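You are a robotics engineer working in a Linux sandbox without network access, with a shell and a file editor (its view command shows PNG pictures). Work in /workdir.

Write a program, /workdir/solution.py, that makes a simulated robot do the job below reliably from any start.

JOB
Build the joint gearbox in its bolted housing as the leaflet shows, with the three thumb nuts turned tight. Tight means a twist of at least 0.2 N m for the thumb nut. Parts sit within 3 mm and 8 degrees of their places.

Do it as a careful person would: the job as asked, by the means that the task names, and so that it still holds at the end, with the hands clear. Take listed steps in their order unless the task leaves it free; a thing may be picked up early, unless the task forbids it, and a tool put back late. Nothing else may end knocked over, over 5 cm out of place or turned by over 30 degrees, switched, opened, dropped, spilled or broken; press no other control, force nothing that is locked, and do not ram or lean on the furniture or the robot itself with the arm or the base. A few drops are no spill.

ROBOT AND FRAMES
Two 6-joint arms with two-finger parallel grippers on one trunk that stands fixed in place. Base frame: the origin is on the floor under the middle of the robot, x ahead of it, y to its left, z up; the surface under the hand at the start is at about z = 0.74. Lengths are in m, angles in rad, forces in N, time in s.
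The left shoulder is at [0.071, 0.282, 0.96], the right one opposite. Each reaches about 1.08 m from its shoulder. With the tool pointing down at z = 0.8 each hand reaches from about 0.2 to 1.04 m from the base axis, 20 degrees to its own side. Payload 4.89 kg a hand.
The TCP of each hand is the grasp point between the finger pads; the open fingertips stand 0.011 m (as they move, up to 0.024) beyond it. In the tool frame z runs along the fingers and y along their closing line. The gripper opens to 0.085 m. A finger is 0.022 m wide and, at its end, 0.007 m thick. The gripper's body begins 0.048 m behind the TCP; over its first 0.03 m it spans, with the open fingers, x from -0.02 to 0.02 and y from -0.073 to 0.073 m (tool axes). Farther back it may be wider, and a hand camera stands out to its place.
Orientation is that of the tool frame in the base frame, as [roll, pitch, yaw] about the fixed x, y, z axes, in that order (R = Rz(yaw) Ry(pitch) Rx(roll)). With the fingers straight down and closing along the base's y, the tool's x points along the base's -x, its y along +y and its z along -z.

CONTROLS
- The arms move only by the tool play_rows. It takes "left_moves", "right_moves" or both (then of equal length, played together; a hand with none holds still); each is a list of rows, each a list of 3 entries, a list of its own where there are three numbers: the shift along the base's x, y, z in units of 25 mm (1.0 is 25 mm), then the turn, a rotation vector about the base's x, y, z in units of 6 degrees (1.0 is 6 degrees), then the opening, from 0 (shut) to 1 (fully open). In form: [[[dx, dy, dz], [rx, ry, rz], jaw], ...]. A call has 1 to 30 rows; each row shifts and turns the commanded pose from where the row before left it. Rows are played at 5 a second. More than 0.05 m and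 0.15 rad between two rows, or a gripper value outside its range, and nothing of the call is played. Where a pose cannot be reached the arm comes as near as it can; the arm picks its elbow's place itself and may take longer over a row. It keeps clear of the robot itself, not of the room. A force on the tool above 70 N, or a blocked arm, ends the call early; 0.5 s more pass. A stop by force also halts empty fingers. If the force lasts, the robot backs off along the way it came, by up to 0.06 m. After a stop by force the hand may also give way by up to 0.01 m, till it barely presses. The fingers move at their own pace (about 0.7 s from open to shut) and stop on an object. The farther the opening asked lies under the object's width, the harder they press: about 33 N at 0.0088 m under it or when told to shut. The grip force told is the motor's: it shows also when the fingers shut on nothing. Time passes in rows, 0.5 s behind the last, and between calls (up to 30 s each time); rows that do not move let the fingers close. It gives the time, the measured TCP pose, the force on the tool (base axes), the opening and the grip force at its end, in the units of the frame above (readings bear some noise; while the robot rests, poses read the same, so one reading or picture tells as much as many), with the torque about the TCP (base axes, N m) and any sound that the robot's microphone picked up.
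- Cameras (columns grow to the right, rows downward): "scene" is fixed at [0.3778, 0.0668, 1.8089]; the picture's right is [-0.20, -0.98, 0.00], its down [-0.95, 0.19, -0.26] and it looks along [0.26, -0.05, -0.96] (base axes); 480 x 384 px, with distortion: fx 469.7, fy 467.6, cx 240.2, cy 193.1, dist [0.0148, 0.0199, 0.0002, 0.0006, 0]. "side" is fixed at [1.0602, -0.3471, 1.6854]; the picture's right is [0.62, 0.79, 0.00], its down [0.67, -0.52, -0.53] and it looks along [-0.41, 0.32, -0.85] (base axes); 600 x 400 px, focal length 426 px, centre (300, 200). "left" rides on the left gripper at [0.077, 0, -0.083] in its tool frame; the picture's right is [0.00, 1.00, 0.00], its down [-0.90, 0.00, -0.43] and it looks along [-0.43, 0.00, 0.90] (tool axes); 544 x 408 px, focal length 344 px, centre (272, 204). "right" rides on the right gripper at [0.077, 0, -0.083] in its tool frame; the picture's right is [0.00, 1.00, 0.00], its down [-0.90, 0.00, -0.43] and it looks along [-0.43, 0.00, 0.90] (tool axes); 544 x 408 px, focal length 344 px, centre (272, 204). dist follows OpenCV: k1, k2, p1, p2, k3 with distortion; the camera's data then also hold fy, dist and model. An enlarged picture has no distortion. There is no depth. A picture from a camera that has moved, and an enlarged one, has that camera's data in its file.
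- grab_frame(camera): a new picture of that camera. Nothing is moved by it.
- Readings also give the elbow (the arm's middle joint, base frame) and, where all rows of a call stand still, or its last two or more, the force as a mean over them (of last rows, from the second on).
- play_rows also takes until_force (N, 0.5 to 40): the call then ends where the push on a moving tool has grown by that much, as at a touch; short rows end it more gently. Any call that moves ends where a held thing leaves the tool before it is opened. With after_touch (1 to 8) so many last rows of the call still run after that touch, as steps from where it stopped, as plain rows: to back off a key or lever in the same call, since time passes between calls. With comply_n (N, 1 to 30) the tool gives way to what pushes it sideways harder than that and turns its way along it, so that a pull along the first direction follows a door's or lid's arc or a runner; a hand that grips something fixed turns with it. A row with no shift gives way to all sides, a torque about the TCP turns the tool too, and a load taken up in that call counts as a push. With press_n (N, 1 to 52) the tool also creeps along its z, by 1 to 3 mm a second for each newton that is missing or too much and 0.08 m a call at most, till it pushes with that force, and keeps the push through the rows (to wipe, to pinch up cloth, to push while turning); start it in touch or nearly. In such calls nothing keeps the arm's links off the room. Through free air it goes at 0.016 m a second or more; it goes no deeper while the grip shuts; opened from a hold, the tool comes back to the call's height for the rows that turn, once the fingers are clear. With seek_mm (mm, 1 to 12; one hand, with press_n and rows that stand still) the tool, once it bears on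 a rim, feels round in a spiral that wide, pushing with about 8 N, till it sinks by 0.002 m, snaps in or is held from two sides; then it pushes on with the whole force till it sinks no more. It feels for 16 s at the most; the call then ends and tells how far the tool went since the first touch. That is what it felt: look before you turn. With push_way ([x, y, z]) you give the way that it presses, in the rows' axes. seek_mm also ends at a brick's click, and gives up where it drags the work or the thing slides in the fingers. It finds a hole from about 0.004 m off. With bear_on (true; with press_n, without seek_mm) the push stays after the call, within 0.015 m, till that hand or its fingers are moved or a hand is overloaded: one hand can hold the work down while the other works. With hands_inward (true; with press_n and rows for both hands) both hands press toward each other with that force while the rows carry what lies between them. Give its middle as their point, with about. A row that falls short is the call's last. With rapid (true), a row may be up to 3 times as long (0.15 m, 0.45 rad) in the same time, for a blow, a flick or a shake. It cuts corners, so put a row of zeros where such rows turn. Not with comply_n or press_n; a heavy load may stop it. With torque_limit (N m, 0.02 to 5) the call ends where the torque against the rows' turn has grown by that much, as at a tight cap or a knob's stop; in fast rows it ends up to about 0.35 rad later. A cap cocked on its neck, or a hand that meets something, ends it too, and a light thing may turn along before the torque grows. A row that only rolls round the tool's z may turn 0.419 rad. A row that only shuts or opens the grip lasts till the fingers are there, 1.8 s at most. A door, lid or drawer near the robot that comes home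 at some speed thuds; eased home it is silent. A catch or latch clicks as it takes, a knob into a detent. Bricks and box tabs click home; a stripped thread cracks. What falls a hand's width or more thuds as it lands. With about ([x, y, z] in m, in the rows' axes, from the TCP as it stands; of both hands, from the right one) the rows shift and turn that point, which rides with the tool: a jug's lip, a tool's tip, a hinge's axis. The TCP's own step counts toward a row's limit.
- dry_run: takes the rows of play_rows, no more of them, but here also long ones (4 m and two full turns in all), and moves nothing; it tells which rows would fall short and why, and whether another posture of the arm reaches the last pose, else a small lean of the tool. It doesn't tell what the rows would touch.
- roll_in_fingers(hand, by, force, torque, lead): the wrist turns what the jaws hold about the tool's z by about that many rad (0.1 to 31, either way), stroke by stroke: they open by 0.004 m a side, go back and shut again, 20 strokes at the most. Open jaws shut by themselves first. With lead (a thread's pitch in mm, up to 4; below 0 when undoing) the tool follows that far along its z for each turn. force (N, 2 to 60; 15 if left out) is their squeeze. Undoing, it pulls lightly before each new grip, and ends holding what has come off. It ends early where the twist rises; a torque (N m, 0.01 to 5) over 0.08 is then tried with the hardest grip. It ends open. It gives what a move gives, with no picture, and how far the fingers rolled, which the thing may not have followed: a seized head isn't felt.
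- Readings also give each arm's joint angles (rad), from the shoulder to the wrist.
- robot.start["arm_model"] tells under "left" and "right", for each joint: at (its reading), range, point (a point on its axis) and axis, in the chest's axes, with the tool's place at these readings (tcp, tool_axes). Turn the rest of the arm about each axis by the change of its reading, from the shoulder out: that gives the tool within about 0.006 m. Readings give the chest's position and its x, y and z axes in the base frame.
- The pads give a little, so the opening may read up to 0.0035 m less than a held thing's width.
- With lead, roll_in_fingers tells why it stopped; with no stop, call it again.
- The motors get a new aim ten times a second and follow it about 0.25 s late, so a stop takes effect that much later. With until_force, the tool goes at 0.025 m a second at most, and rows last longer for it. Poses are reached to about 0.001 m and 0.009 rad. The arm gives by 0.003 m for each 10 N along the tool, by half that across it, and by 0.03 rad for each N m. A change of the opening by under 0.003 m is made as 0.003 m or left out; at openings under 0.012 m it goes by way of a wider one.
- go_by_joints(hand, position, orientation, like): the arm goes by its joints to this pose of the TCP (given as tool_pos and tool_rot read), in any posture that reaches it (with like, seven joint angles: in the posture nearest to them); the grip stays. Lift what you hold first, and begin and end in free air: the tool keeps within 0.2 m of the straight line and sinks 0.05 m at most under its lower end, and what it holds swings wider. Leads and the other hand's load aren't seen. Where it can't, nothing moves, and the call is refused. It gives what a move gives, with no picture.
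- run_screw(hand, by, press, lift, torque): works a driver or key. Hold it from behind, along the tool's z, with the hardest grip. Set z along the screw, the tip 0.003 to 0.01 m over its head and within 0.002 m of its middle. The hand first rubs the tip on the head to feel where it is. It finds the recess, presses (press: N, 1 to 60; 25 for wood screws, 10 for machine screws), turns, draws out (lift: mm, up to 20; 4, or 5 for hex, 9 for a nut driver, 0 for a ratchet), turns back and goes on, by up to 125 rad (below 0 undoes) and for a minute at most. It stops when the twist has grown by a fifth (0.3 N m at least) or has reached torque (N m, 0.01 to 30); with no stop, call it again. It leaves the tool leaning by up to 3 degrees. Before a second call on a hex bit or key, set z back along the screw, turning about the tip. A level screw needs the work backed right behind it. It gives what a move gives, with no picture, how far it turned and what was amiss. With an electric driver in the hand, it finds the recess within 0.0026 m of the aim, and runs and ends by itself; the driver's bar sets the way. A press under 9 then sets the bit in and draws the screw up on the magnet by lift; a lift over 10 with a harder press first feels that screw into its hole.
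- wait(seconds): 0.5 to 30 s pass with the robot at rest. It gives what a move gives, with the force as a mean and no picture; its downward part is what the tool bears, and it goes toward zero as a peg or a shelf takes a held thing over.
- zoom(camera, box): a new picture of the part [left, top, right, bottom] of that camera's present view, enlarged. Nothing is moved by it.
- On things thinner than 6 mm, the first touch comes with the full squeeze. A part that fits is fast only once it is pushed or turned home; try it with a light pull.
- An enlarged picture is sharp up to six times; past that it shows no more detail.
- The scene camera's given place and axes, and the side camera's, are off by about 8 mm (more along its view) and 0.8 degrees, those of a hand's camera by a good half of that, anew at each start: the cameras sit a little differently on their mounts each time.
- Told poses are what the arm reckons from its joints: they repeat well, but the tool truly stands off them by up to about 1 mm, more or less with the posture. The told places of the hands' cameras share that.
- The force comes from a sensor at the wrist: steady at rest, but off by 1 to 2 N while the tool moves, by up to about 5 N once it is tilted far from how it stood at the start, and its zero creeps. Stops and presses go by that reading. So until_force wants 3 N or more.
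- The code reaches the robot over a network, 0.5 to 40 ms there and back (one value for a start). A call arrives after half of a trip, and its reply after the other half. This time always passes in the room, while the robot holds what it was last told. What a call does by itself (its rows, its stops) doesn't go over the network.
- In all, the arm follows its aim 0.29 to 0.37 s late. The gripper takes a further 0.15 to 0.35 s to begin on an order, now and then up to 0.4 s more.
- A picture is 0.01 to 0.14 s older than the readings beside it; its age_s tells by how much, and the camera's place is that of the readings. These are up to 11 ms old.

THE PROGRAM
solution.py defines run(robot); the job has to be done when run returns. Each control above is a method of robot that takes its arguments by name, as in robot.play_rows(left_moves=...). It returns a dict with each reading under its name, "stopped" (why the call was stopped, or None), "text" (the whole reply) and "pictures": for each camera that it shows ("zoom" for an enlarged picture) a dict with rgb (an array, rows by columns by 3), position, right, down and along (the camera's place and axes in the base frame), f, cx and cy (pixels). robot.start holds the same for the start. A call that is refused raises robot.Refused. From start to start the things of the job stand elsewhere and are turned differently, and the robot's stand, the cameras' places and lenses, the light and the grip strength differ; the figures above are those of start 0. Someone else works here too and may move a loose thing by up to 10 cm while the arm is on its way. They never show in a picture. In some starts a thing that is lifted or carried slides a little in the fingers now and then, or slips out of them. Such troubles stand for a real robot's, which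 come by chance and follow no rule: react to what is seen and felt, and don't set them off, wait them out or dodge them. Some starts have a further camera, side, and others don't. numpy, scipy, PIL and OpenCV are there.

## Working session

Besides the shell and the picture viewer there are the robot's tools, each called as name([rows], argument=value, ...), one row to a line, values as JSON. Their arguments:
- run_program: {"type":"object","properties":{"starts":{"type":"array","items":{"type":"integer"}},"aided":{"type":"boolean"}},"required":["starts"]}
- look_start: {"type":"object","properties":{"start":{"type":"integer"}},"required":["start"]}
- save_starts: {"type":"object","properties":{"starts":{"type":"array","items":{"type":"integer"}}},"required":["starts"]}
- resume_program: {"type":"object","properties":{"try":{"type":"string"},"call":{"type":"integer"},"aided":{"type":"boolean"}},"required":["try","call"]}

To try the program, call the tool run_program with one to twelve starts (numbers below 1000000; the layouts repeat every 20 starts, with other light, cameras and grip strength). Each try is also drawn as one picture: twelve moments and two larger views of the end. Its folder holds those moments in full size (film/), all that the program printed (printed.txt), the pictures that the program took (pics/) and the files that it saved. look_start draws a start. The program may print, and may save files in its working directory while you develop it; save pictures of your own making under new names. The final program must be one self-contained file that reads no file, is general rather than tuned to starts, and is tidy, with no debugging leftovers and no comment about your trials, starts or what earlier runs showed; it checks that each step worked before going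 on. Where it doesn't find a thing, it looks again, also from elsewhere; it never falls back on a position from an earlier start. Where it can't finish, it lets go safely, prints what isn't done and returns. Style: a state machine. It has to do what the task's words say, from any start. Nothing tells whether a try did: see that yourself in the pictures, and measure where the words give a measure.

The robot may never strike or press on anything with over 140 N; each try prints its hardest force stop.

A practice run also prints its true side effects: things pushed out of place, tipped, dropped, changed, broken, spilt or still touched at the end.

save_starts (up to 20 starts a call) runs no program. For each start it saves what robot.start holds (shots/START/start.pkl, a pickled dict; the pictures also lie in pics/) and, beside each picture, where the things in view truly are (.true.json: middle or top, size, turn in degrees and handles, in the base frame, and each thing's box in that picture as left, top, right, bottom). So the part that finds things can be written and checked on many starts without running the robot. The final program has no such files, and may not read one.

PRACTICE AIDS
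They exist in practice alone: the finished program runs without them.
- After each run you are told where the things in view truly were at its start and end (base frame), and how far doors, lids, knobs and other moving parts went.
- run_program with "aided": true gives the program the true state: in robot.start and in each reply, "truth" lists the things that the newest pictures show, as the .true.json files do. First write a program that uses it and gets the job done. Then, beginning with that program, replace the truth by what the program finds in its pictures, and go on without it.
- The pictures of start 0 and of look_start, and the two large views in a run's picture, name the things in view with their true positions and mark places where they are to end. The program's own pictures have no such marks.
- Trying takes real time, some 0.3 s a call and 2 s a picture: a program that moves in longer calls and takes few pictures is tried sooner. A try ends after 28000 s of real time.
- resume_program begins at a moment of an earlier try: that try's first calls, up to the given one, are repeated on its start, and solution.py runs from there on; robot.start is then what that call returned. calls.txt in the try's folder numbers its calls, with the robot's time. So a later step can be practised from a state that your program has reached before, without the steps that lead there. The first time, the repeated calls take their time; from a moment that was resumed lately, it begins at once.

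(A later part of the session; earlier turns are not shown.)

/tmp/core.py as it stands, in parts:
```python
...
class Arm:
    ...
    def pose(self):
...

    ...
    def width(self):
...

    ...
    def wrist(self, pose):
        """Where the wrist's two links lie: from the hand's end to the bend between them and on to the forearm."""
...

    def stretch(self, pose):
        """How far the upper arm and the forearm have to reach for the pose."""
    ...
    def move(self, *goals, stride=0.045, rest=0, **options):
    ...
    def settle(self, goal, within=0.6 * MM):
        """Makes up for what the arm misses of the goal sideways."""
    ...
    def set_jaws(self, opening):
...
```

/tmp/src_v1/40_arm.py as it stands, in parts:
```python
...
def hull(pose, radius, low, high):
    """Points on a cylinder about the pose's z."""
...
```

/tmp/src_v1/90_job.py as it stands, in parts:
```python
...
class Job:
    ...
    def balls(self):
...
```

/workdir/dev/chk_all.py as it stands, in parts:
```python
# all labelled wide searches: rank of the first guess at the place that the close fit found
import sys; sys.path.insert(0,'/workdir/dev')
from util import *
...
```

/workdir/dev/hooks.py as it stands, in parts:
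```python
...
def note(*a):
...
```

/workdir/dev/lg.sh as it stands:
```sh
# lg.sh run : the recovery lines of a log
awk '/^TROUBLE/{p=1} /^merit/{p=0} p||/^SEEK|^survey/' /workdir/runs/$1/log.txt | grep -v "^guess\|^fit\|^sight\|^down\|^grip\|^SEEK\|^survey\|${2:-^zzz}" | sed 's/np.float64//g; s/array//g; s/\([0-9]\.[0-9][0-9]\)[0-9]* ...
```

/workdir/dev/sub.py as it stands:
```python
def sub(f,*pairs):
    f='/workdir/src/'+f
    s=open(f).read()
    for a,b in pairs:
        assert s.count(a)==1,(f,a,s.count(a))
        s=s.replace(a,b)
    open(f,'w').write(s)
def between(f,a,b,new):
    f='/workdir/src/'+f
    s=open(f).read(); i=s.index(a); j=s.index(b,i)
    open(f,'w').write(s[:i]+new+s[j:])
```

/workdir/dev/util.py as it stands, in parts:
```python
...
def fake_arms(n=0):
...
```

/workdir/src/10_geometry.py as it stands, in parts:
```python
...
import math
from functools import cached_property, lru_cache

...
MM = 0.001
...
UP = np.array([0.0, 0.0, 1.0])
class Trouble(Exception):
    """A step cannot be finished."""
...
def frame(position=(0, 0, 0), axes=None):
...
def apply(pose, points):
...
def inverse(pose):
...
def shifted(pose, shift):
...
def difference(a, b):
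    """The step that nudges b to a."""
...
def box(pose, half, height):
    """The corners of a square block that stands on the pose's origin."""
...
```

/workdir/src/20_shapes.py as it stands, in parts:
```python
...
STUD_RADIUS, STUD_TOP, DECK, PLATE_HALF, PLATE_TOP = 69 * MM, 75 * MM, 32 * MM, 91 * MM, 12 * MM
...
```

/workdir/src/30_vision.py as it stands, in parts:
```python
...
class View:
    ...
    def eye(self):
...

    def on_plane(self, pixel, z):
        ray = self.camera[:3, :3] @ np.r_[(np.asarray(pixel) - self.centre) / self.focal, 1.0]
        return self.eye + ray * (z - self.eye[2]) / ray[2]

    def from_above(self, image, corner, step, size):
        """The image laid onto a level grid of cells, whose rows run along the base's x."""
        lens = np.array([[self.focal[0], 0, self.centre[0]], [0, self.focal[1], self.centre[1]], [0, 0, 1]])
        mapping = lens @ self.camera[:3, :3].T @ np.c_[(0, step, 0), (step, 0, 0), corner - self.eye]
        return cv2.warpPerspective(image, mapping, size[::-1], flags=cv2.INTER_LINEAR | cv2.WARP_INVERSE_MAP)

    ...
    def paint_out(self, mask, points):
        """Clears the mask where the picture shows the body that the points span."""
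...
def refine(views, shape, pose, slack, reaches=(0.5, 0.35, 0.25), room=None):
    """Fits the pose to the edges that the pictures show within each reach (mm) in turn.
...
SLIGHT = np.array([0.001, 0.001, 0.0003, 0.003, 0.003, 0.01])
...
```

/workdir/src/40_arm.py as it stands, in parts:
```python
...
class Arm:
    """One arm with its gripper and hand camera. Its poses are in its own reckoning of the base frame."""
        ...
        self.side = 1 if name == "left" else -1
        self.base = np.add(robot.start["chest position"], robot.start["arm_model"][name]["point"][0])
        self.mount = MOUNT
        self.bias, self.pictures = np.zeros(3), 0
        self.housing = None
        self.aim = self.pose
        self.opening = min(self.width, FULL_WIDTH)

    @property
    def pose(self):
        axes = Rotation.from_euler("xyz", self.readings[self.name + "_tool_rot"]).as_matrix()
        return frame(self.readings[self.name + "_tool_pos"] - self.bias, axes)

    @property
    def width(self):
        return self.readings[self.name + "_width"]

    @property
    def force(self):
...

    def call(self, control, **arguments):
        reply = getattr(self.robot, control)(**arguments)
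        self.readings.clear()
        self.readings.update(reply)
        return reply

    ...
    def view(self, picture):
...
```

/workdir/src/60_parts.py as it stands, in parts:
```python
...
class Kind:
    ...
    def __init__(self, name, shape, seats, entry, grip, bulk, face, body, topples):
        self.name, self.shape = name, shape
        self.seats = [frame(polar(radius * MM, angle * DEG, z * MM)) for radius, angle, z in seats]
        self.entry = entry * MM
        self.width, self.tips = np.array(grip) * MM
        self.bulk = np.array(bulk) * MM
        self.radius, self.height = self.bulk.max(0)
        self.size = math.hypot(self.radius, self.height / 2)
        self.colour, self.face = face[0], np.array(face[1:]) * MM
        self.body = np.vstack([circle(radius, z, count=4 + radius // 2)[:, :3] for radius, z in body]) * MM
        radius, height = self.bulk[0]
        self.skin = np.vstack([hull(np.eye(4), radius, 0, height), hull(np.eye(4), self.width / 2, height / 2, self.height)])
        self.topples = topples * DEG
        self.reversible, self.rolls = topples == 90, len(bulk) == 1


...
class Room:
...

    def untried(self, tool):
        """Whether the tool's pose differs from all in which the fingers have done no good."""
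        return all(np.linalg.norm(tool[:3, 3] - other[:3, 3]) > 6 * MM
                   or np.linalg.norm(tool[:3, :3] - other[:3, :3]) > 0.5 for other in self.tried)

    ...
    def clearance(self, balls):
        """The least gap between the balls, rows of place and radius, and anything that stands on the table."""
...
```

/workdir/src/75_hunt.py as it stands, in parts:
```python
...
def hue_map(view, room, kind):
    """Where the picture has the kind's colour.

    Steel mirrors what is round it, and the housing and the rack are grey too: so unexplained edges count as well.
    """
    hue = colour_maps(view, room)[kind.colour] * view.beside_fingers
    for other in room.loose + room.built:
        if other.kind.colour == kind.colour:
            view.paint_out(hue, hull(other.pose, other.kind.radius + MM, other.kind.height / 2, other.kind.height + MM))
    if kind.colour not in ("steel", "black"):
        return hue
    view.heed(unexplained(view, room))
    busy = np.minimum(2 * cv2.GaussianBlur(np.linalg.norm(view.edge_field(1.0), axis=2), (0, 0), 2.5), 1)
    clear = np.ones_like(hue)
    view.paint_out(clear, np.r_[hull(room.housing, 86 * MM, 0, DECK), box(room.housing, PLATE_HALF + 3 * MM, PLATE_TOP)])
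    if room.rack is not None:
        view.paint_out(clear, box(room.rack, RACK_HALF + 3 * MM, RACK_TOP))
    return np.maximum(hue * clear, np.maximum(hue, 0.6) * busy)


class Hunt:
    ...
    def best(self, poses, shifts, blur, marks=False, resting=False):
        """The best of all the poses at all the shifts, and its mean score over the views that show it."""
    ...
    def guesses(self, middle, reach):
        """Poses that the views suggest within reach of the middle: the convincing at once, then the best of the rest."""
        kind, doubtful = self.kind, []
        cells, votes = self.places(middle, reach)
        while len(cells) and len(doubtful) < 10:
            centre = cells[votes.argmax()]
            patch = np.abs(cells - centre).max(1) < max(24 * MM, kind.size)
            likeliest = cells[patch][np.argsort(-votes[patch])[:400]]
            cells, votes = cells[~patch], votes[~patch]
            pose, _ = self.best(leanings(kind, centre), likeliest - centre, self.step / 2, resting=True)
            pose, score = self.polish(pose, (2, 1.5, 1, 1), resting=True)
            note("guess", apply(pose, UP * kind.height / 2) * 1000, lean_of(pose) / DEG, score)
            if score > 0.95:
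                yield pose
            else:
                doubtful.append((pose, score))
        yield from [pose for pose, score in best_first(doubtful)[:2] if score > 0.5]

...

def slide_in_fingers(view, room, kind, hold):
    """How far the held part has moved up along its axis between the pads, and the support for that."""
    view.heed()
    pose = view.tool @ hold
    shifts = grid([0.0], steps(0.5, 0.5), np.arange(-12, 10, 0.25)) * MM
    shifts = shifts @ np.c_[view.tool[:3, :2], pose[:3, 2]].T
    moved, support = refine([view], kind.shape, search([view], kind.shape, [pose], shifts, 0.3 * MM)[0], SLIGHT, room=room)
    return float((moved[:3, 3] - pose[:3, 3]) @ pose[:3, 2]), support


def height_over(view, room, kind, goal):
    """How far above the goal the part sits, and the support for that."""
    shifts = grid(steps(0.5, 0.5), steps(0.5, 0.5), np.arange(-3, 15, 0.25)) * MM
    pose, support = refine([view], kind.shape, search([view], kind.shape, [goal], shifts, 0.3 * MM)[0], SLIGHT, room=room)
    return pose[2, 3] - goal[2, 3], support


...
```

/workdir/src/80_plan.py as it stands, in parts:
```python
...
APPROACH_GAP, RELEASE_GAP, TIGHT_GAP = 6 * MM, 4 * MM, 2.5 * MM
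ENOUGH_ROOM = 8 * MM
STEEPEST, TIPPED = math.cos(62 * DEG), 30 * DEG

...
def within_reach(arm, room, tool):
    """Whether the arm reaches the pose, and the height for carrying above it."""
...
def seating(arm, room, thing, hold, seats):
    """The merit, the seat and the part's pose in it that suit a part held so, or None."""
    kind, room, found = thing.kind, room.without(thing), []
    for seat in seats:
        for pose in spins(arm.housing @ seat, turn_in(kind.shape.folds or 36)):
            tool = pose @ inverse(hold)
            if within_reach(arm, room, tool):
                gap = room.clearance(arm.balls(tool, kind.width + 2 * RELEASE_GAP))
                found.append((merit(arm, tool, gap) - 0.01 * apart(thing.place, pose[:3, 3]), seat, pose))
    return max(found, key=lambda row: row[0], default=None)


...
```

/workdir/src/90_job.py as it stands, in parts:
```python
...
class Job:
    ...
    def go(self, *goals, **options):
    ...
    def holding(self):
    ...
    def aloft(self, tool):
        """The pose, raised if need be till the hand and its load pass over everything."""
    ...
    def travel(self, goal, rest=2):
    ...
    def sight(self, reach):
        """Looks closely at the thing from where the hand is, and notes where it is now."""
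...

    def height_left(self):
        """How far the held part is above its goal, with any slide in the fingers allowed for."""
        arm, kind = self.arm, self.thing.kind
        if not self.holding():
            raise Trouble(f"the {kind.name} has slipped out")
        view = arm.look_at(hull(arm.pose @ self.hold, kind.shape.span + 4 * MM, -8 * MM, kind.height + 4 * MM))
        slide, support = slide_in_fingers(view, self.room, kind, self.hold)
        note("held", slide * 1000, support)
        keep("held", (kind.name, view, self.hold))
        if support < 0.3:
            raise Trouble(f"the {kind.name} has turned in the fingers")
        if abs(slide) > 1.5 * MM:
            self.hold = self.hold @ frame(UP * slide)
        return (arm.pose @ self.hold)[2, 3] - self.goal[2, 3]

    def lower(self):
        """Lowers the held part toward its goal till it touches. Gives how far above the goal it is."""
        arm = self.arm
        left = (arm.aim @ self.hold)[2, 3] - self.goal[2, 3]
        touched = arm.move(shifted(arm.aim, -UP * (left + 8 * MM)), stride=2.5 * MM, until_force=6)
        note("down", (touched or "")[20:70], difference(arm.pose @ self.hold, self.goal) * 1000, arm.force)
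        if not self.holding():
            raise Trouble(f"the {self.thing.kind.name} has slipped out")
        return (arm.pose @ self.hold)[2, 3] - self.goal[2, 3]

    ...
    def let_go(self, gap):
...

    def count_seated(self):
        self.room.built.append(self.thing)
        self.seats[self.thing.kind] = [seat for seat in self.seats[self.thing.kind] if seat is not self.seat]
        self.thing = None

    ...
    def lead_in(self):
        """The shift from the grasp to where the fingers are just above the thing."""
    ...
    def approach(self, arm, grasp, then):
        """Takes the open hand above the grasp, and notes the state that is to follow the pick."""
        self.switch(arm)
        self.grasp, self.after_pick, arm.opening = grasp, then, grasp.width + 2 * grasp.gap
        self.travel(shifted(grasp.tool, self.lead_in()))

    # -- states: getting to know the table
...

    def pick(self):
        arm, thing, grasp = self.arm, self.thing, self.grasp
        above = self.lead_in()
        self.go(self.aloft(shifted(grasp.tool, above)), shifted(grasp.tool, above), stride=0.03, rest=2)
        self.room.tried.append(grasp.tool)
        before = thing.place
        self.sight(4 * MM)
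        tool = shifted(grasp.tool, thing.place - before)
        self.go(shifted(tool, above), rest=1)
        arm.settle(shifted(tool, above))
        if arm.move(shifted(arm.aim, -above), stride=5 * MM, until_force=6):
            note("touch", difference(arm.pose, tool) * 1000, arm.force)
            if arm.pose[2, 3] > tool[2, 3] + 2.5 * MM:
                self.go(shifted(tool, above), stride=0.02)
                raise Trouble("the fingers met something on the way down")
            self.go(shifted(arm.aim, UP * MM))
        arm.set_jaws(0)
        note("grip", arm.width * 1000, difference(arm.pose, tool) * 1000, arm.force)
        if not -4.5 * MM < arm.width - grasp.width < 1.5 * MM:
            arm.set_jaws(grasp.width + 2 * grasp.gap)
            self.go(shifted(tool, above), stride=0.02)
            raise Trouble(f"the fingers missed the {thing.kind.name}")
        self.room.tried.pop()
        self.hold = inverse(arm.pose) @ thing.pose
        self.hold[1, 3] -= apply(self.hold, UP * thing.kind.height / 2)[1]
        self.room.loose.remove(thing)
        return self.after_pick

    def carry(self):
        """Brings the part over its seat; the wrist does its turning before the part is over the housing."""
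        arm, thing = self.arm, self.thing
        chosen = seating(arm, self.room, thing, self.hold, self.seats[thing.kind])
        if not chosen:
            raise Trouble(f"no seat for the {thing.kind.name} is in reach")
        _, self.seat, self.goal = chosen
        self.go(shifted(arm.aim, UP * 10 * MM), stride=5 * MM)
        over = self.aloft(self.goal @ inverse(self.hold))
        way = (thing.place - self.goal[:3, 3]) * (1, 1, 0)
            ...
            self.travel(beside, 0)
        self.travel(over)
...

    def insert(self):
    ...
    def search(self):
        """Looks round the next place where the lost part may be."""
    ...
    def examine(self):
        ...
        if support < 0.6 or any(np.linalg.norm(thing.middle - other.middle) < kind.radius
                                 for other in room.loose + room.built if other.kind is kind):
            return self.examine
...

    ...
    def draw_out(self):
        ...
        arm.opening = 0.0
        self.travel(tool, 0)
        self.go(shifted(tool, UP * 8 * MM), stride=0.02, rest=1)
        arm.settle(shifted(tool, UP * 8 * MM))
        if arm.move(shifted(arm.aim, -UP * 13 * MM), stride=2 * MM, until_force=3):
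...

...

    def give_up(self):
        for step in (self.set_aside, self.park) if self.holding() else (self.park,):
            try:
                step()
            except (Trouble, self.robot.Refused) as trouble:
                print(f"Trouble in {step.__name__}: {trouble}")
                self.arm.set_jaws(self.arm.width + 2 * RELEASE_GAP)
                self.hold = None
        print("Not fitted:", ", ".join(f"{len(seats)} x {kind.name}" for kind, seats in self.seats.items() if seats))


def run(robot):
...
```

resume_program(try="022_start31", call=320)

```text
start 31: the program ran to its end; ended at 1110 s after 345 calls; force stops 0; side effects: none; picture: runs/024_start31/film.png
truly, at the start (base frame, m): ring pin middle [0.454, 0.339, 0.76], turned 124.0 degrees; ring pin middle [0.419, 0.282, 0.76], turned 94.0 degrees; ring pin middle [0.538, 0.107, 0.76], turned 30.0 degrees; ring pin middle [0.7, 0.231, 0.76], turned 38.0 degrees; ring pin middle [0.677, -0.021, 0.76], turned -139.0 degrees; ring pin middle [0.651, 0.191, 0.76], turned 165.0 degrees; ring pin middle [0.454, 0.285, 0.76], turned -46.0 degrees; ring pin middle [0.323, 0.223, 0.76], turned 58.0 degrees; ring pin middle [0.428, -0.061, 0.76], turned -152.0 degrees; cam middle [0.552, 0.35, 0.75], turned 156.0 degrees; lobed disc middle [0.43, 0.118, 0.749], turned 93.0 degrees; output flange middle [0.503, -0.471, 0.764], turned 33.0 degrees; gearbox cover middle [0.574, -0.17, 0.749], turned 82.0 degrees; spacer middle [0.532, -0.38, 0.754], turned -143.0 degrees; spacer middle [0.388, 0.02, 0.754], turned -129.0 degrees; spacer middle [0.452, -0.104, 0.754], turned 62.0 degrees
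truly, at the end (base frame, m): ring pin middle [0.534, 0.045, 0.78], turned 134.0 degrees; ring pin middle [0.566, 0.045, 0.78], turned 74.0 degrees; ring pin middle [0.55, -0.048, 0.78], turned 57.0 degrees; ring pin middle [0.581, -0.037, 0.78], turned 68.0 degrees; ring pin middle [0.503, -0.008, 0.78], turned 171.0 degrees; ring pin middle [0.597, -0.008, 0.78], turned 135.0 degrees; ring pin middle [0.592, 0.024, 0.78], turned -65.0 degrees; ring pin middle [0.508, 0.024, 0.78], turned 42.0 degrees; ring pin middle [0.519, -0.037, 0.78], turned -142.0 degrees; cam middle [0.55, -0.003, 0.782], turned -90.0 degrees; lobed disc middle [0.55, -0.002, 0.781], turned 45.0 degrees; output flange middle [0.38, -0.211, 0.764], turned 114.0 degrees; gearbox cover middle [0.574, -0.17, 0.749], turned 82.0 degrees; spacer middle [0.532, -0.38, 0.754], turned -143.0 degrees; spacer middle [0.388, 0.02, 0.754], turned -129.0 degrees; spacer middle [0.452, -0.104, 0.754], turned 62.0 degrees
Trouble in set_aside: out of reach
Trouble in set_aside: out of reach
Trouble in set_aside: out of reach
Trouble in set_aside: out of reach
Trouble in set_aside: out of reach
Trouble in set_aside: out of reach
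Trouble in set_aside: out of reach
Trouble in set_aside: out of reach
Trouble in set_aside: out of reach
Trouble in set_aside: out of reach
Trouble in set_aside: out of reach
Trouble in set_aside: out of reach
Trouble in set_aside: out of reach
Trouble in set_aside: out of reach
Trouble in set_aside: out of reach
Trouble in set_aside: out of reach
Trouble in set_aside: out of reach
Trouble in set_aside: out of reach
Trouble in set_aside: out of reach
Trouble in set_aside: out of reach
Trouble in set_aside: out of reach
Trouble in set_aside: out of reach
Trouble in set_aside: out of reach
Trouble in set_aside: out of reach
Trouble in set_aside: out of reach
Trouble in set_aside: out of reach
Trouble in set_aside: out of reach
Trouble in set_aside: out of reach
Trouble in set_aside: out of reach
Trouble in set_aside: out of reach
Trouble in set_aside: out of reach
Trouble in set_aside: out of reach
Trouble in set_aside: out of reach
Trouble in set_aside: out of reach
Trouble in set_aside: out of reach
Trouble in set_aside: out of reach
Trouble in set_aside: out of reach
Trouble in set_aside: out of reach
Trouble in set_aside: out of reach
Trouble in set_aside: out of reach
Trouble in set_aside: out of reach
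Trouble in set_aside: out of reach
Trouble in set_aside: out of reach
Trouble in set_aside: out of reach
Trouble in set_aside: out of reach
Trouble in set_aside: out of reach
Trouble in set_aside: out of reach
Trouble in set_aside: out of reach
Trouble in set_aside: out of reach
Trouble in set_aside: out of reach
Trouble in set_aside: out of reach
Trouble in set_aside: out of reach
Trouble in set_aside: out of reach
Trouble in set_aside: out of reach
Trouble in set_aside: out of reach
Trouble in set_aside: out of reach
Trouble in set_aside: out of reach
Trouble in set_aside: out of reach
Trouble in set_aside: out of reach
Trouble in set_aside: out of reach
Trouble in set_aside: out of reach
Not fitted: 1 x output flange, 3 x spacer, 1 x gearbox cover, 3 x thumb nut
```

```bash
cd /workdir && grep -n "^sight\|^touch\|^examine\|^fetch\|^make\|^aside\|^grip\|^TROU\|^down" runs/024_start31/log.txt | sed 's/np.float64//g; s/array//g; s/\([0-9]\.[0-9][0-9]\)[0-9]*/\1/g; s/  */ /g' | head -24 | cut -c1-130; tail -12 runs/024_start31/log.txt | cut -c1-150; sed -n '372,392p' runs/024_start31/calls.txt
```

```text
8:examine [ 466.02 -140.5 790.71] 95.84 0.16
16:examine [ 464.17 -144.12 787.3 ] 88.62 0.15
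49:examine [ 488.79 -168.34 767.89] 126.04 0.69
50:fetch [('right', True, (14.50), (0.03), (0.00), ([-0.49, -0.33, -0.81]))]
51:sight output flange right [ 472.87 -178.93 781.89] [ 0.25 0.14 -0.12] 0.78
52:grip 31.6 [-0.28 0.17 -1.06 -4.66 1.78 2.78] [-1.22 -0.26 0.04]
53:aside [ 458.82 -280.22 757.33] 30.0
54:TROUBLE 829.2 set_aside out of reach
55:aside [ 458.82 -280.22 757.33] 30.0
56:TROUBLE 833.9 set_aside out of reach
57:aside [ 458.82 -280.22 757.33] 30.0
58:TROUBLE 838.5 set_aside out of reach
59:aside [ 458.82 -280.22 757.33] 30.0
60:TROUBLE 843.2 set_aside out of reach
61:aside [ 458.82 -280.22 757.33] 30.0
62:TROUBLE 847.8 set_aside out of reach
63:aside [ 458.82 -280.22 757.33] 30.0
64:TROUBLE 852.4 set_aside out of reach
65:aside [ 458.82 -280.22 757.33] 30.0
66:TROUBLE 857.1 set_aside out of reach
67:aside [ 458.82 -280.22 757.33] 30.0
68:TROUBLE 861.8 set_aside out of reach
69:aside [ 458.82 -280.22 757.33] 30.0
70:TROUBLE 866.4 set_aside out of reach
TROUBLE 1078.0 set_aside out of reach
aside [ 458.82 -280.22  757.33] 30.0
TROUBLE 1082.6 set_aside out of reach
aside [ 458.82 -280.22  757.33] 30.0
TROUBLE 1087.2 set_aside out of reach
aside [ 458.82 -280.22  757.33] 30.0
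TROUBLE 1091.9 set_aside out of reach
aside [ 458.82 -280.22  757.33] 30.0
TROUBLE 1096.5 set_aside out of reach
aside [ 458.82 -280.22  757.33] 30.0
TROUBLE 1101.1 set_aside out of reach
aside [ 458.82 -280.22  757.33] 30.0
372 652.1 s play_rows
373 652.1 s grab_frame
374 655.4 s play_rows
375 655.4 s grab_frame
376 657.2 s play_rows
377 657.2 s grab_frame
378 658.8 s play_rows
379 658.8 s grab_frame
380 662.3 s play_rows
381 662.3 s grab_frame
382 695.7 s play_rows
383 698.7 s play_rows
384 698.7 s grab_frame
385 702.2 s play_rows
386 702.2 s grab_frame
387 703.8 s play_rows
388 703.8 s grab_frame
389 705.6 s play_rows
390 705.6 s grab_frame
391 708.9 s play_rows
392 708.9 s grab_frame
```

View /workdir/runs/024_start31/film.png

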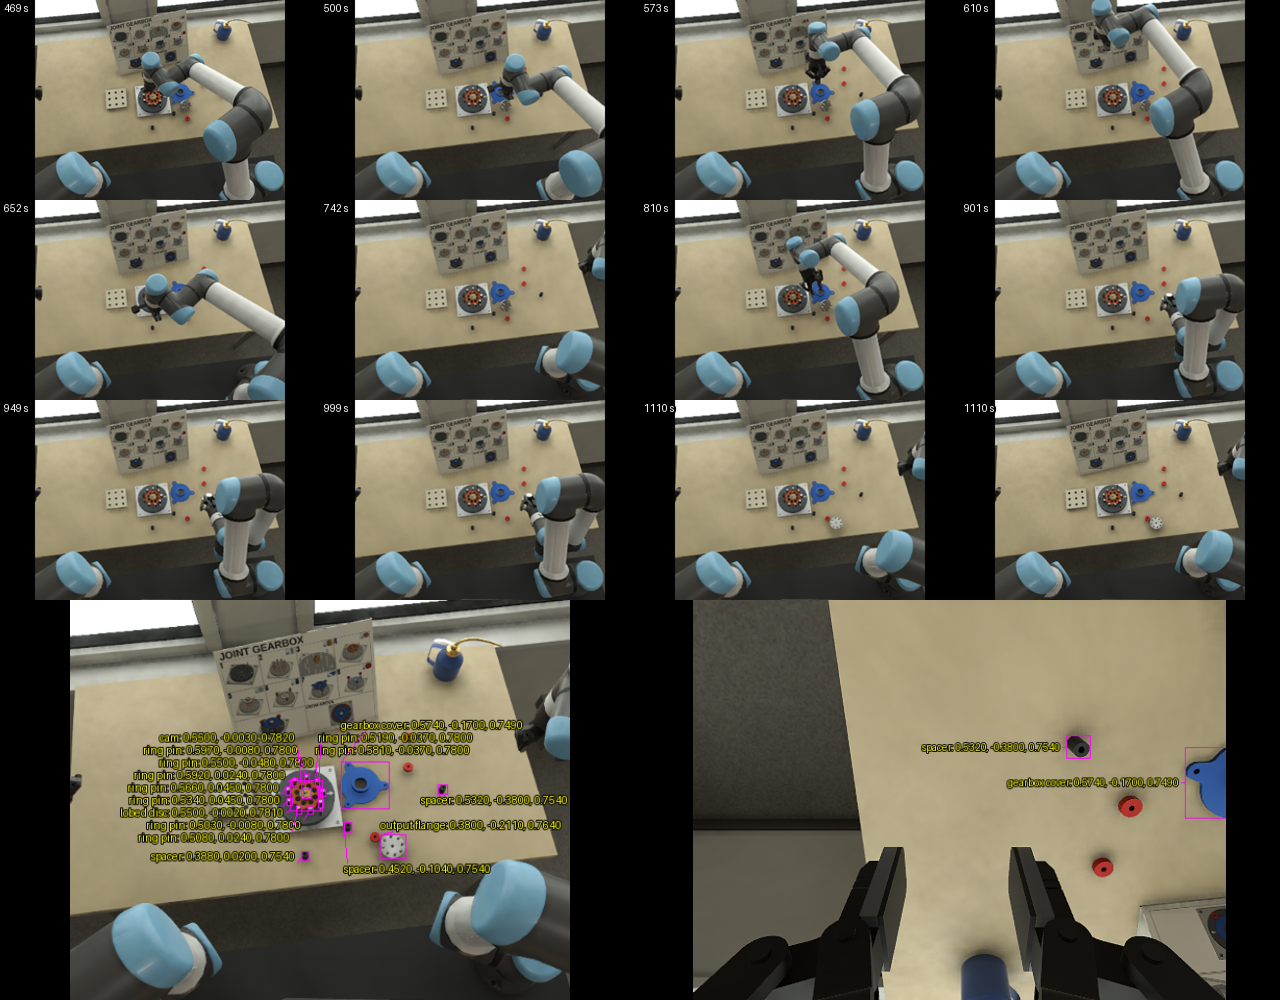

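```bash
cd /workdir && grep -n " 82[0-9]\.[0-9] s\| 83[0-4]\.[0-9] s" runs/024_start31/calls.txt; cat > /tmp/probe.py <<'E'
def run(robot):
    r=robot.wait(seconds=0.5); print(r['text'])
    r=robot.play_rows(right_moves=[[[0,0,-0.7],[0,0,0],0]]*3); print(r['text'])
E
cp /tmp/probe.py solution.py
```

```text
421:421 825.0 s play_rows
422:422 828.2 s play_rows
423:423 829.2 s play_rows
424:424 829.2 s grab_frame
425:425 831.5 s play_rows
426:426 832.9 s play_rows
427:427 833.9 s play_rows
428:428 833.9 s grab_frame
```

resume_program(try="024_start31", call=423)

```text
start 31: the program ran to its end; ended at 831 s after 2 calls; force stops 0; side effects: gb flange is still touched; picture: runs/025_start31/film.png
truly, at the start (base frame, m): ring pin middle [0.454, 0.339, 0.76], turned 124.0 degrees; ring pin middle [0.419, 0.282, 0.76], turned 94.0 degrees; ring pin middle [0.538, 0.107, 0.76], turned 30.0 degrees; ring pin middle [0.7, 0.231, 0.76], turned 38.0 degrees; ring pin middle [0.677, -0.021, 0.76], turned -139.0 degrees; ring pin middle [0.651, 0.191, 0.76], turned 165.0 degrees; ring pin middle [0.454, 0.285, 0.76], turned -46.0 degrees; ring pin middle [0.323, 0.223, 0.76], turned 58.0 degrees; ring pin middle [0.428, -0.061, 0.76], turned -152.0 degrees; cam middle [0.552, 0.35, 0.75], turned 156.0 degrees; lobed disc middle [0.43, 0.118, 0.749], turned 93.0 degrees; output flange middle [0.503, -0.471, 0.764], turned 33.0 degrees; gearbox cover middle [0.574, -0.17, 0.749], turned 82.0 degrees; spacer middle [0.532, -0.38, 0.754], turned -143.0 degrees; spacer middle [0.388, 0.02, 0.754], turned -129.0 degrees; spacer middle [0.452, -0.104, 0.754], turned 62.0 degrees
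truly, at the end (base frame, m): ring pin middle [0.534, 0.045, 0.78], turned 134.0 degrees; ring pin middle [0.566, 0.045, 0.78], turned 74.0 degrees; ring pin middle [0.55, -0.048, 0.78], turned 57.0 degrees; ring pin middle [0.581, -0.037, 0.78], turned 68.0 degrees; ring pin middle [0.503, -0.008, 0.78], turned 171.0 degrees; ring pin middle [0.597, -0.008, 0.78], turned 135.0 degrees; ring pin middle [0.592, 0.024, 0.78], turned -65.0 degrees; ring pin middle [0.508, 0.024, 0.78], turned 42.0 degrees; ring pin middle [0.519, -0.037, 0.78], turned -142.0 degrees; cam middle [0.55, -0.003, 0.782], turned -90.0 degrees; lobed disc middle [0.55, -0.002, 0.781], turned 45.0 degrees; output flange middle [0.471, -0.28, 0.835], turned 3.0 degrees; gearbox cover middle [0.574, -0.17, 0.749], turned 82.0 degrees; spacer middle [0.532, -0.38, 0.754], turned -143.0 degrees; spacer middle [0.388, 0.02, 0.754], turned -129.0 degrees; spacer middle [0.452, -0.104, 0.754], turned 62.0 degrees
time: 830.2
left_tool_pos: [0.4993, 0.5217, 1.05]
left_tool_rot: [3.138, 0.0, 3.136]
left_force: [0.2, -0.3, -0.6]
left_mean force: [0.33, -0.38, -0.66]
left_torque: [0.05, 0.01, 0.01]
left_width: 0.0
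left_gripper_force: 27.5
left_joint angles: [-0.527, -0.12, 0.0, 1.923, 1.803, 1.573, -0.532]
left_elbow: [0.0201, 0.3882, 1.382]
right_tool_pos: [0.4668, -0.2795, 0.8545]
right_tool_rot: [-3.133, 1.046, -3.133]
right_force: [0.9, 0.7, -4.0]
right_mean force: [0.56, 0.73, -3.88]
right_torque: [0.03, -0.21, -0.09]
right_width: 0.0316
right_gripper_force: 33.4
right_joint angles: [0.031, 0.831, 0.0, 2.737, 4.613, 1.599, 0.012]
right_elbow: [0.3729, -0.4031, 1.2471]
chest position: [-0.0001, -0.0002, 0.9602]
chest axes: [[1.0, 0.0, 0.0], [0.0, 1.0, 0.0], [0.0, 0.0, 1.0]]
time: 831.0
left_tool_pos: [0.4993, 0.5218, 1.05]
left_tool_rot: [3.138, 0.0, 3.136]
left_force: [0.3, -0.3, -0.8]
left_torque: [0.05, 0.03, 0.0]
left_width: 0.0
left_gripper_force: 27.9
left_joint angles: [-0.529, -0.12, 0.0, 1.923, 1.803, 1.573, -0.532]
left_elbow: [0.0201, 0.3882, 1.382]
right_tool_pos: [0.4668, -0.2795, 0.8545]
right_tool_rot: [-3.133, 1.046, -3.133]
right_force: [0.5, 0.8, -3.8]
right_torque: [0.03, -0.21, -0.09]
right_width: 0.0316
right_gripper_force: 33.9
right_joint angles: [0.031, 0.831, 0.0, 2.737, 4.613, 1.599, 0.012]
right_elbow: [0.3729, -0.4031, 1.2471]
right hand out of reach, approached as far as the arm can: row 1 (row 1: the arm would meet the robot's body; short by 0.017 m and 0.0 rad)
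right joints allow a turn about the tool's z of: [2.967, -2.967]
chest position: [-0.0001, -0.0002, 0.9602]
chest axes: [[1.0, 0.0, 0.0], [0.0, 1.0, 0.0], [0.0, 0.0, 1.0]]
```

```bash
cd /workdir && cat > /tmp/e.py <<'E'
import sys; sys.path.insert(0,'/workdir/dev')
from sub import *
sub('10_geometry.py',('from functools','from contextlib import contextmanager\nfrom functools'))
sub('60_parts.py',('''    def untried(self, tool):
        """Whether the tool's pose differs from all in which the fingers have done no good."""
''','''    @contextmanager
    def trying(self, tool):
        """Remembers the tool's pose if what is done within comes to trouble."""
        self.tried.append(tool)
        yield
        self.tried.pop()

    def untried(self, tool):
        """Whether the tool's pose differs from all that have done no good."""
'''))
sub('80_plan.py',('''                    if within_reach(arm, room, tool):
                        gap = room.clearance(arm.balls(tool, width + 2 * APPROACH_GAP))''','''                    if within_reach(arm, room, tool) and arm.stretch(tool) > UNFOLDED and room.untried(tool):
                        gap = room.clearance(arm.balls(tool, width + 2 * APPROACH_GAP))'''),
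 ('ENOUGH_ROOM = 8 * MM\n','ENOUGH_ROOM, UNFOLDED = 8 * MM, 0.3\n'))
between('90_job.py','    def pick(self):','    def carry(self):','''    def pick(self):
        arm, thing, grasp, above = self.arm, self.thing, self.grasp, self.lead_in()
        with self.room.trying(grasp.tool):
            self.go(self.aloft(shifted(grasp.tool, above)), shifted(grasp.tool, above), stride=0.03, rest=2)
            before = thing.place
            self.sight(4 * MM)
            tool = shifted(grasp.tool, thing.place - before)
            self.go(shifted(tool, above), rest=1)
            arm.settle(shifted(tool, above))
            if not self.close_on(tool, shifted(arm.aim, -above)):
                arm.set_jaws(grasp.width + 2 * grasp.gap)
                self.go(shifted(tool, above), stride=0.02)
                raise Trouble(f"the fingers did not get round the {thing.kind.name}")
        self.hold = inverse(arm.pose) @ thing.pose
        self.hold[1, 3] -= apply(self.hold, UP * thing.kind.height / 2)[1]
        self.room.loose.remove(thing)
        return self.after_pick

''')
sub('90_job.py',('''    def height_left(self):''','''    def close_on(self, tool, aim):
        """Feels its way down to the tool's pose and shuts the jaws. Gives whether they hold the grasp's width."""
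        arm = self.arm
        if arm.move(aim, stride=5 * MM, until_force=6):
            note("touch", difference(arm.pose, tool) * 1000, arm.force)
            if arm.pose[2, 3] > tool[2, 3] + 2.5 * MM:
                return False
            self.go(shifted(arm.aim, UP * MM))
        arm.set_jaws(0)
        note("grip", arm.width * 1000, difference(arm.pose, tool) * 1000, arm.force)
        return -4.5 * MM < arm.width - self.grasp.width < 1.5 * MM

    def height_left(self):'''),
('''        self.travel(shifted(grasp.tool, self.lead_in()))
''','''        with self.room.trying(grasp.tool):
            self.travel(shifted(grasp.tool, self.lead_in()))
'''),
('''        self.travel(tool, 0)
        self.go(shifted(tool, UP * 12 * MM), stride=0.02)
''','''        with self.room.trying(tool):
            self.travel(tool, 0)
            self.go(shifted(tool, UP * 12 * MM), stride=0.02)
'''))
between('90_job.py','    def give_up(self):','def run(robot):','''    def give_up(self):
        for step in (self.set_aside, self.abandon, self.park):
            try:
                if self.holding() or step == self.park:
                    step()
            except (Trouble, self.robot.Refused) as trouble:
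                print(f"Trouble in {step.__name__}: {trouble}")
        print("Not fitted:", ", ".join(f"{len(seats)} x {kind.name}" for kind, seats in self.seats.items() if seats))


''')
sub('90_job.py',('''    def count_seated(self):''','''    def abandon(self):
        """Lowers the held part where it is till it rests on something, and lets go."""
        aim = self.arm.aim
        self.arm.move(shifted(aim, UP * (self.room.table - aim[2, 3])), stride=5 * MM, until_force=6)
        self.let_go(RELEASE_GAP)

    def count_seated(self):'''))
E
python3 /tmp/e.py;  sh dev/build.sh /tmp/res.py; cat > /tmp/a.py <<'E'
import sys; sys.path.insert(0,'/workdir/dev')
from util import *
arms=fake_arms(11)
t=frame((0.4668,-0.2795,0.8545),Rotation.from_euler('xyz',[-3.133,1.046,-3.133]).as_matrix())
print(arms[1].stretch(t),arms[1].wrist(t),arms[1].base)
E
python3 /tmp/a.py
```

```text
0.1680261582200852 (array([ 0.26, -0.28,  0.98]), array([ 0.21, -0.28,  0.89]), array([ 0.21, -0.41,  0.89])) [ 0.06 -0.42  0.96]
```

resume_program(try="022_start31", call=320)

```text
start 31: the program ran to its end; ended at 1528 s after 295 calls; force stops 0; side effects: none; picture: runs/026_start31/film.png
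truly, at the start (base frame, m): ring pin middle [0.454, 0.339, 0.76], turned 124.0 degrees; ring pin middle [0.419, 0.282, 0.76], turned 94.0 degrees; ring pin middle [0.538, 0.107, 0.76], turned 30.0 degrees; ring pin middle [0.7, 0.231, 0.76], turned 38.0 degrees; ring pin middle [0.677, -0.021, 0.76], turned -139.0 degrees; ring pin middle [0.651, 0.191, 0.76], turned 165.0 degrees; ring pin middle [0.454, 0.285, 0.76], turned -46.0 degrees; ring pin middle [0.323, 0.223, 0.76], turned 58.0 degrees; ring pin middle [0.428, -0.061, 0.76], turned -152.0 degrees; cam middle [0.552, 0.35, 0.75], turned 156.0 degrees; lobed disc middle [0.43, 0.118, 0.749], turned 93.0 degrees; output flange middle [0.503, -0.471, 0.764], turned 33.0 degrees; gearbox cover middle [0.574, -0.17, 0.749], turned 82.0 degrees; spacer middle [0.532, -0.38, 0.754], turned -143.0 degrees; spacer middle [0.388, 0.02, 0.754], turned -129.0 degrees; spacer middle [0.452, -0.104, 0.754], turned 62.0 degrees
truly, at the end (base frame, m): ring pin middle [0.534, 0.045, 0.78], turned 134.0 degrees; ring pin middle [0.566, 0.045, 0.78], turned 74.0 degrees; ring pin middle [0.55, -0.048, 0.78], turned 57.0 degrees; ring pin middle [0.581, -0.037, 0.78], turned 68.0 degrees; ring pin middle [0.503, -0.008, 0.78], turned 171.0 degrees; ring pin middle [0.597, -0.008, 0.78], turned 135.0 degrees; ring pin middle [0.592, 0.024, 0.78], turned -65.0 degrees; ring pin middle [0.508, 0.024, 0.78], turned 42.0 degrees; ring pin middle [0.519, -0.037, 0.78], turned -142.0 degrees; cam middle [0.55, -0.003, 0.782], turned -90.0 degrees; lobed disc middle [0.55, -0.002, 0.781], turned 45.0 degrees; output flange middle [0.55, 0.0, 0.798], turned -45.0 degrees; gearbox cover middle [0.561, -0.007, 0.809], turned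 150.0 degrees; spacer middle [0.49, -0.035, 0.786], turned -103.0 degrees; spacer middle [0.55, 0.068, 0.786], turned -79.0 degrees; spacer middle [0.61, -0.034, 0.786], turned -8.0 degrees
The gearbox is built, and its thumb nuts are tight.
```

```bash
cd /workdir && cat src/50_housing.py; cat > dev/final.sh <<'E'
# final.sh : the finished program, without the logging lines
cat /workdir/src/* | grep -v '^ *\(note\|keep\)(' > /workdir/solution.py
E
sh dev/final.sh; awk 'length>120{print FILENAME": "FNR": "length}' src/*; python3 -m pyflakes solution.py 2>&1 | head; python3 - <<'E'
import re,ast,collections
s=open('/workdir/solution.py').read(); t=ast.parse(s)
names=set()
for n in ast.walk(t):
    if isinstance(n,(ast.FunctionDef,ast.ClassDef)): names.add(n.name)
    if isinstance(n,ast.Name) and isinstance(n.ctx,ast.Store): names.add(n.id)
    if isinstance(n,ast.Attribute) and isinstance(n.ctx,ast.Store): names.add(n.attr)
print([n for n in names if len(re.findall(r'\b'+n+r'\b',s))<2])
for f in ast.walk(t):
    if isinstance(f,ast.FunctionDef):
        st={n.id for n in ast.walk(f) if isinstance(n,ast.Name) and isinstance(n.ctx,ast.Store)}|{a.arg for a in f.args.args}
        ld={n.id for n in ast.walk(f) if isinstance(n,ast.Name) and isinstance(n.ctx,ast.Load)}
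        u=st-ld-{'_','self'}
        if u: print(f.name,u)
E
```

```text
# ---------------------------------------------------------------- the housing, and each hand camera's true mount

NOMINAL_TABLE = 0.74


def spot_housing(views):
    """Places where a dark disc of the housing's size lies on lighter ground, the likeliest first."""
    step = 5 * MM
    xs, ys = np.arange(0.2, 1.15, step), np.arange(-0.6, 0.6, step)
    cells = grid(xs, ys, [NOMINAL_TABLE + DECK]).reshape(len(xs), len(ys), 3)
    total = np.zeros(cells.shape[:2])
    for view in views:
        light = cv2.GaussianBlur(np.log(view.colour(cells).mean(2) + 10), (0, 0), 0.7)
        light[~view.shows(cells)] = np.nan

        def around(radius):
            return np.array([ndimage.shift(light, np.round(polar(-radius / step, a)[:2]), order=0, cval=np.nan)
                             for a in np.arange(20) * 18 * DEG])

        inner, rim, outer = around(0.028), around(0.071), around(0.103)
        level = np.median(np.nan_to_num(np.r_[inner, rim]), axis=0)
        contrast = np.minimum(outer - level, 0.5) - np.minimum(np.abs(rim - level) + np.abs(inner - level), 0.5)
        total += np.maximum(np.nan_to_num(contrast).mean(0), 0) ** 2
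    peaks = np.argwhere((total == ndimage.maximum_filter(total, 21)) & (total > 0.02))
    return [cells[i, j] - UP * DECK for i, j in sorted(peaks, key=lambda peak: -total[tuple(peak)])]


def arrow_spin(fits):
    """The turn by whole holes that brings the housing's x onto its white arrow, from views and the poses in them."""
    arrow = np.array([(x * MM, y * MM, DECK) for x in range(61, 73) for y in (-1, 1)])
    return max(spins(np.eye(4), np.arange(9) * 40 * DEG),
               key=lambda spin: sum(np.median(view.colour(apply(pose @ spin, arrow))) for view, pose in fits))


def fit_housing(view, guess, reach, turned):
    """Fits the empty housing in one view, with no trust in the camera's pose. Gives the pose and its support."""
    shifts = grid(steps(reach, 2 * MM), steps(reach, 2 * MM), steps(16 * MM, 4 * MM))
    pose, _ = search([view], HOUSING, [guess], shifts, 2 * MM, not turned)
    if turned:
        near = grid(steps(3 * MM, 1.5 * MM), steps(3 * MM, 1.5 * MM), steps(6 * MM, 3 * MM))
        pose, _ = search([view], HOUSING, spins(pose, np.arange(0, 40, 2) * DEG), near, 1.2 * MM)
        pose = pose @ arrow_spin([(view, pose)])
    near = grid(steps(2.1 * MM, 0.7 * MM), steps(2.1 * MM, 0.7 * MM), steps(4 * MM, MM))
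    pose, _ = search([view], HOUSING, spins(pose, steps(1.5 * DEG, 0.75 * DEG)), near, 0.6 * MM)
    return refine([view], HOUSING, pose, FREE, (1.5, 1, 0.7, 0.5, 0.4, 0.3))


def solve_mount(sightings, housing):
    """The camera's mount and the housing's pose that agree best with all sightings, and the misfit left."""
    def poses(x):
        return MOUNT @ frame(x[:3], rotation(x[3:6])), upright(x[6:9], x[9])

    def misfits(x):
        mount, pose = poses(x)
        return np.concatenate([(across * (seen - apply(inverse(tool @ mount) @ pose, points))).sum(1)
                               for tool, points, across, seen in sightings])

    x = np.r_[np.zeros(6), housing[:3, 3], yaw_of(housing)]
    prior = np.r_[np.zeros(6), housing[:2, 3], NOMINAL_TABLE, x[9]]
    stiffness = np.diag(100 / np.square([0.005] * 3 + [0.008] * 3 + [1, 1, 0.001, 1]))
    for scale in np.array([3, 2, 1, 0.5, 0.3, 0.3, 0.3]) * MM:
        misfit = misfits(x)
        jacobian = np.array([(misfit - misfits(x + step)) / 1e-6 for step in np.eye(10) * 1e-6]).T
        weighted = jacobian.T * robust_weights(misfit, scale)
        x = x + np.linalg.solve(weighted @ jacobian + stiffness, weighted @ misfit + stiffness @ (prior - x))
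    return *poses(x), float(np.median(np.abs(misfits(x))))


def sighting(view, pose):
    """The housing's edges as this view shows them, in the camera's own frame."""
    points, tangents = HOUSING.edges(pose, view)
    across, seen, found = find_edges(view, points, tangents, 0.3 * MM)
    return (view.tool, apply(inverse(pose), points[found]), across[found] @ view.camera[:3, :3],
            apply(inverse(view.camera), seen[found]))


src/60_parts.py: 23: 125
src/75_hunt.py: 53: 121
src/75_hunt.py: 120: 121
src/75_hunt.py: 176: 123
src/75_hunt.py: 183: 122
python3.13: No module named pyflakes
['on_plane', 'touched']
lower {'touched'}
```

```bash
cd /workdir && cat > /tmp/e.py <<'E'
import sys; sys.path.insert(0,'/workdir/dev')
from sub import *
between('30_vision.py','    def on_plane(','    def from_above(','')
between('40_arm.py','    @property\n    def force(','    def call(','')
sub('90_job.py',('''        touched = arm.move(shifted(arm.aim, -UP * (left + 8 * MM)), stride=2.5 * MM, until_force=6)
        note("down", (touched or "")[20:70], difference''','''        arm.move(shifted(arm.aim, -UP * (left + 8 * MM)), stride=2.5 * MM, until_force=6)
        note("down", difference'''),
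('''                                 for other in room.loose + room.built if other.kind is kind):''','''                                for other in room.loose + room.built if other.kind is kind):'''))
sub('60_parts.py',('''        self.skin = np.vstack([hull(np.eye(4), radius, 0, height), hull(np.eye(4), self.width / 2, height / 2, self.height)])''',
'''        self.skin = np.r_[hull(frame(), radius, 0, height), hull(frame(), self.width / 2, height / 2, self.height)]'''))
sub('75_hunt.py',('''    view.paint_out(clear, np.r_[hull(room.housing, 86 * MM, 0, DECK), box(room.housing, PLATE_HALF + 3 * MM, PLATE_TOP)])''',
'''    plate = box(room.housing, PLATE_HALF + 3 * MM, PLATE_TOP)
    view.paint_out(clear, np.r_[hull(room.housing, 86 * MM, 0, DECK), plate])'''),
('"""Poses that the views suggest within reach of the middle: the convincing at once, then the best of the rest."""','"""Poses that the views suggest within reach of the middle: convincing ones at once, then the next best."""'),
('''    moved, support = refine([view], kind.shape, search([view], kind.shape, [pose], shifts, 0.3 * MM)[0], SLIGHT, room=room)
''','''    moved, support = fit_shifted(view, room, kind.shape, pose, shifts)
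'''),
('''    pose, support = refine([view], kind.shape, search([view], kind.shape, [goal], shifts, 0.3 * MM)[0], SLIGHT, room=room)
''','''    pose, support = fit_shifted(view, room, kind.shape, goal, shifts)
'''),
('''def slide_in_fingers(''','''# ---------------------------------------------------------------- checking a part in the fingers and in its seat

def fit_shifted(view, room, shape, pose, shifts):
    return refine([view], shape, search([view], shape, [pose], shifts, 0.3 * MM)[0], SLIGHT, room=room)


def slide_in_fingers('''))
E
python3 /tmp/e.py; cat >> dev/hooks.py <<'E'
Arm.force=property(lambda s: np.array(s.readings.get(s.name+"_mean force",s.readings[s.name+"_force"])))
E
cat > dev/blind.py <<'E'

# practice only: the housing is first missed, then seen in a wrong place
_sh=spot_housing; _calls=[0]
def spot_housing(views):
    _calls[0]+=1; r=_sh(views); note('spots',_calls[0],r)
    return [] if _calls[0]==1 else [r[0]+(-0.06,0.17,0)]+r
E
sed -i "s/^CHANCE=.*/CHANCE={'ring pin':0.25,'spacer':0.35,'thumb nut':0.4,'lobed disc':0.0,'output flange':0.6,'gearbox cover':0.9,'cam':0.3}/" dev/drop.py; cat dev/drop.py dev/blind.py > /tmp/x.py; sh dev/build.sh /tmp/x.py; awk 'length>120{print FILENAME": "FNR": "length}' src/*
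```

```text
(no output)
```

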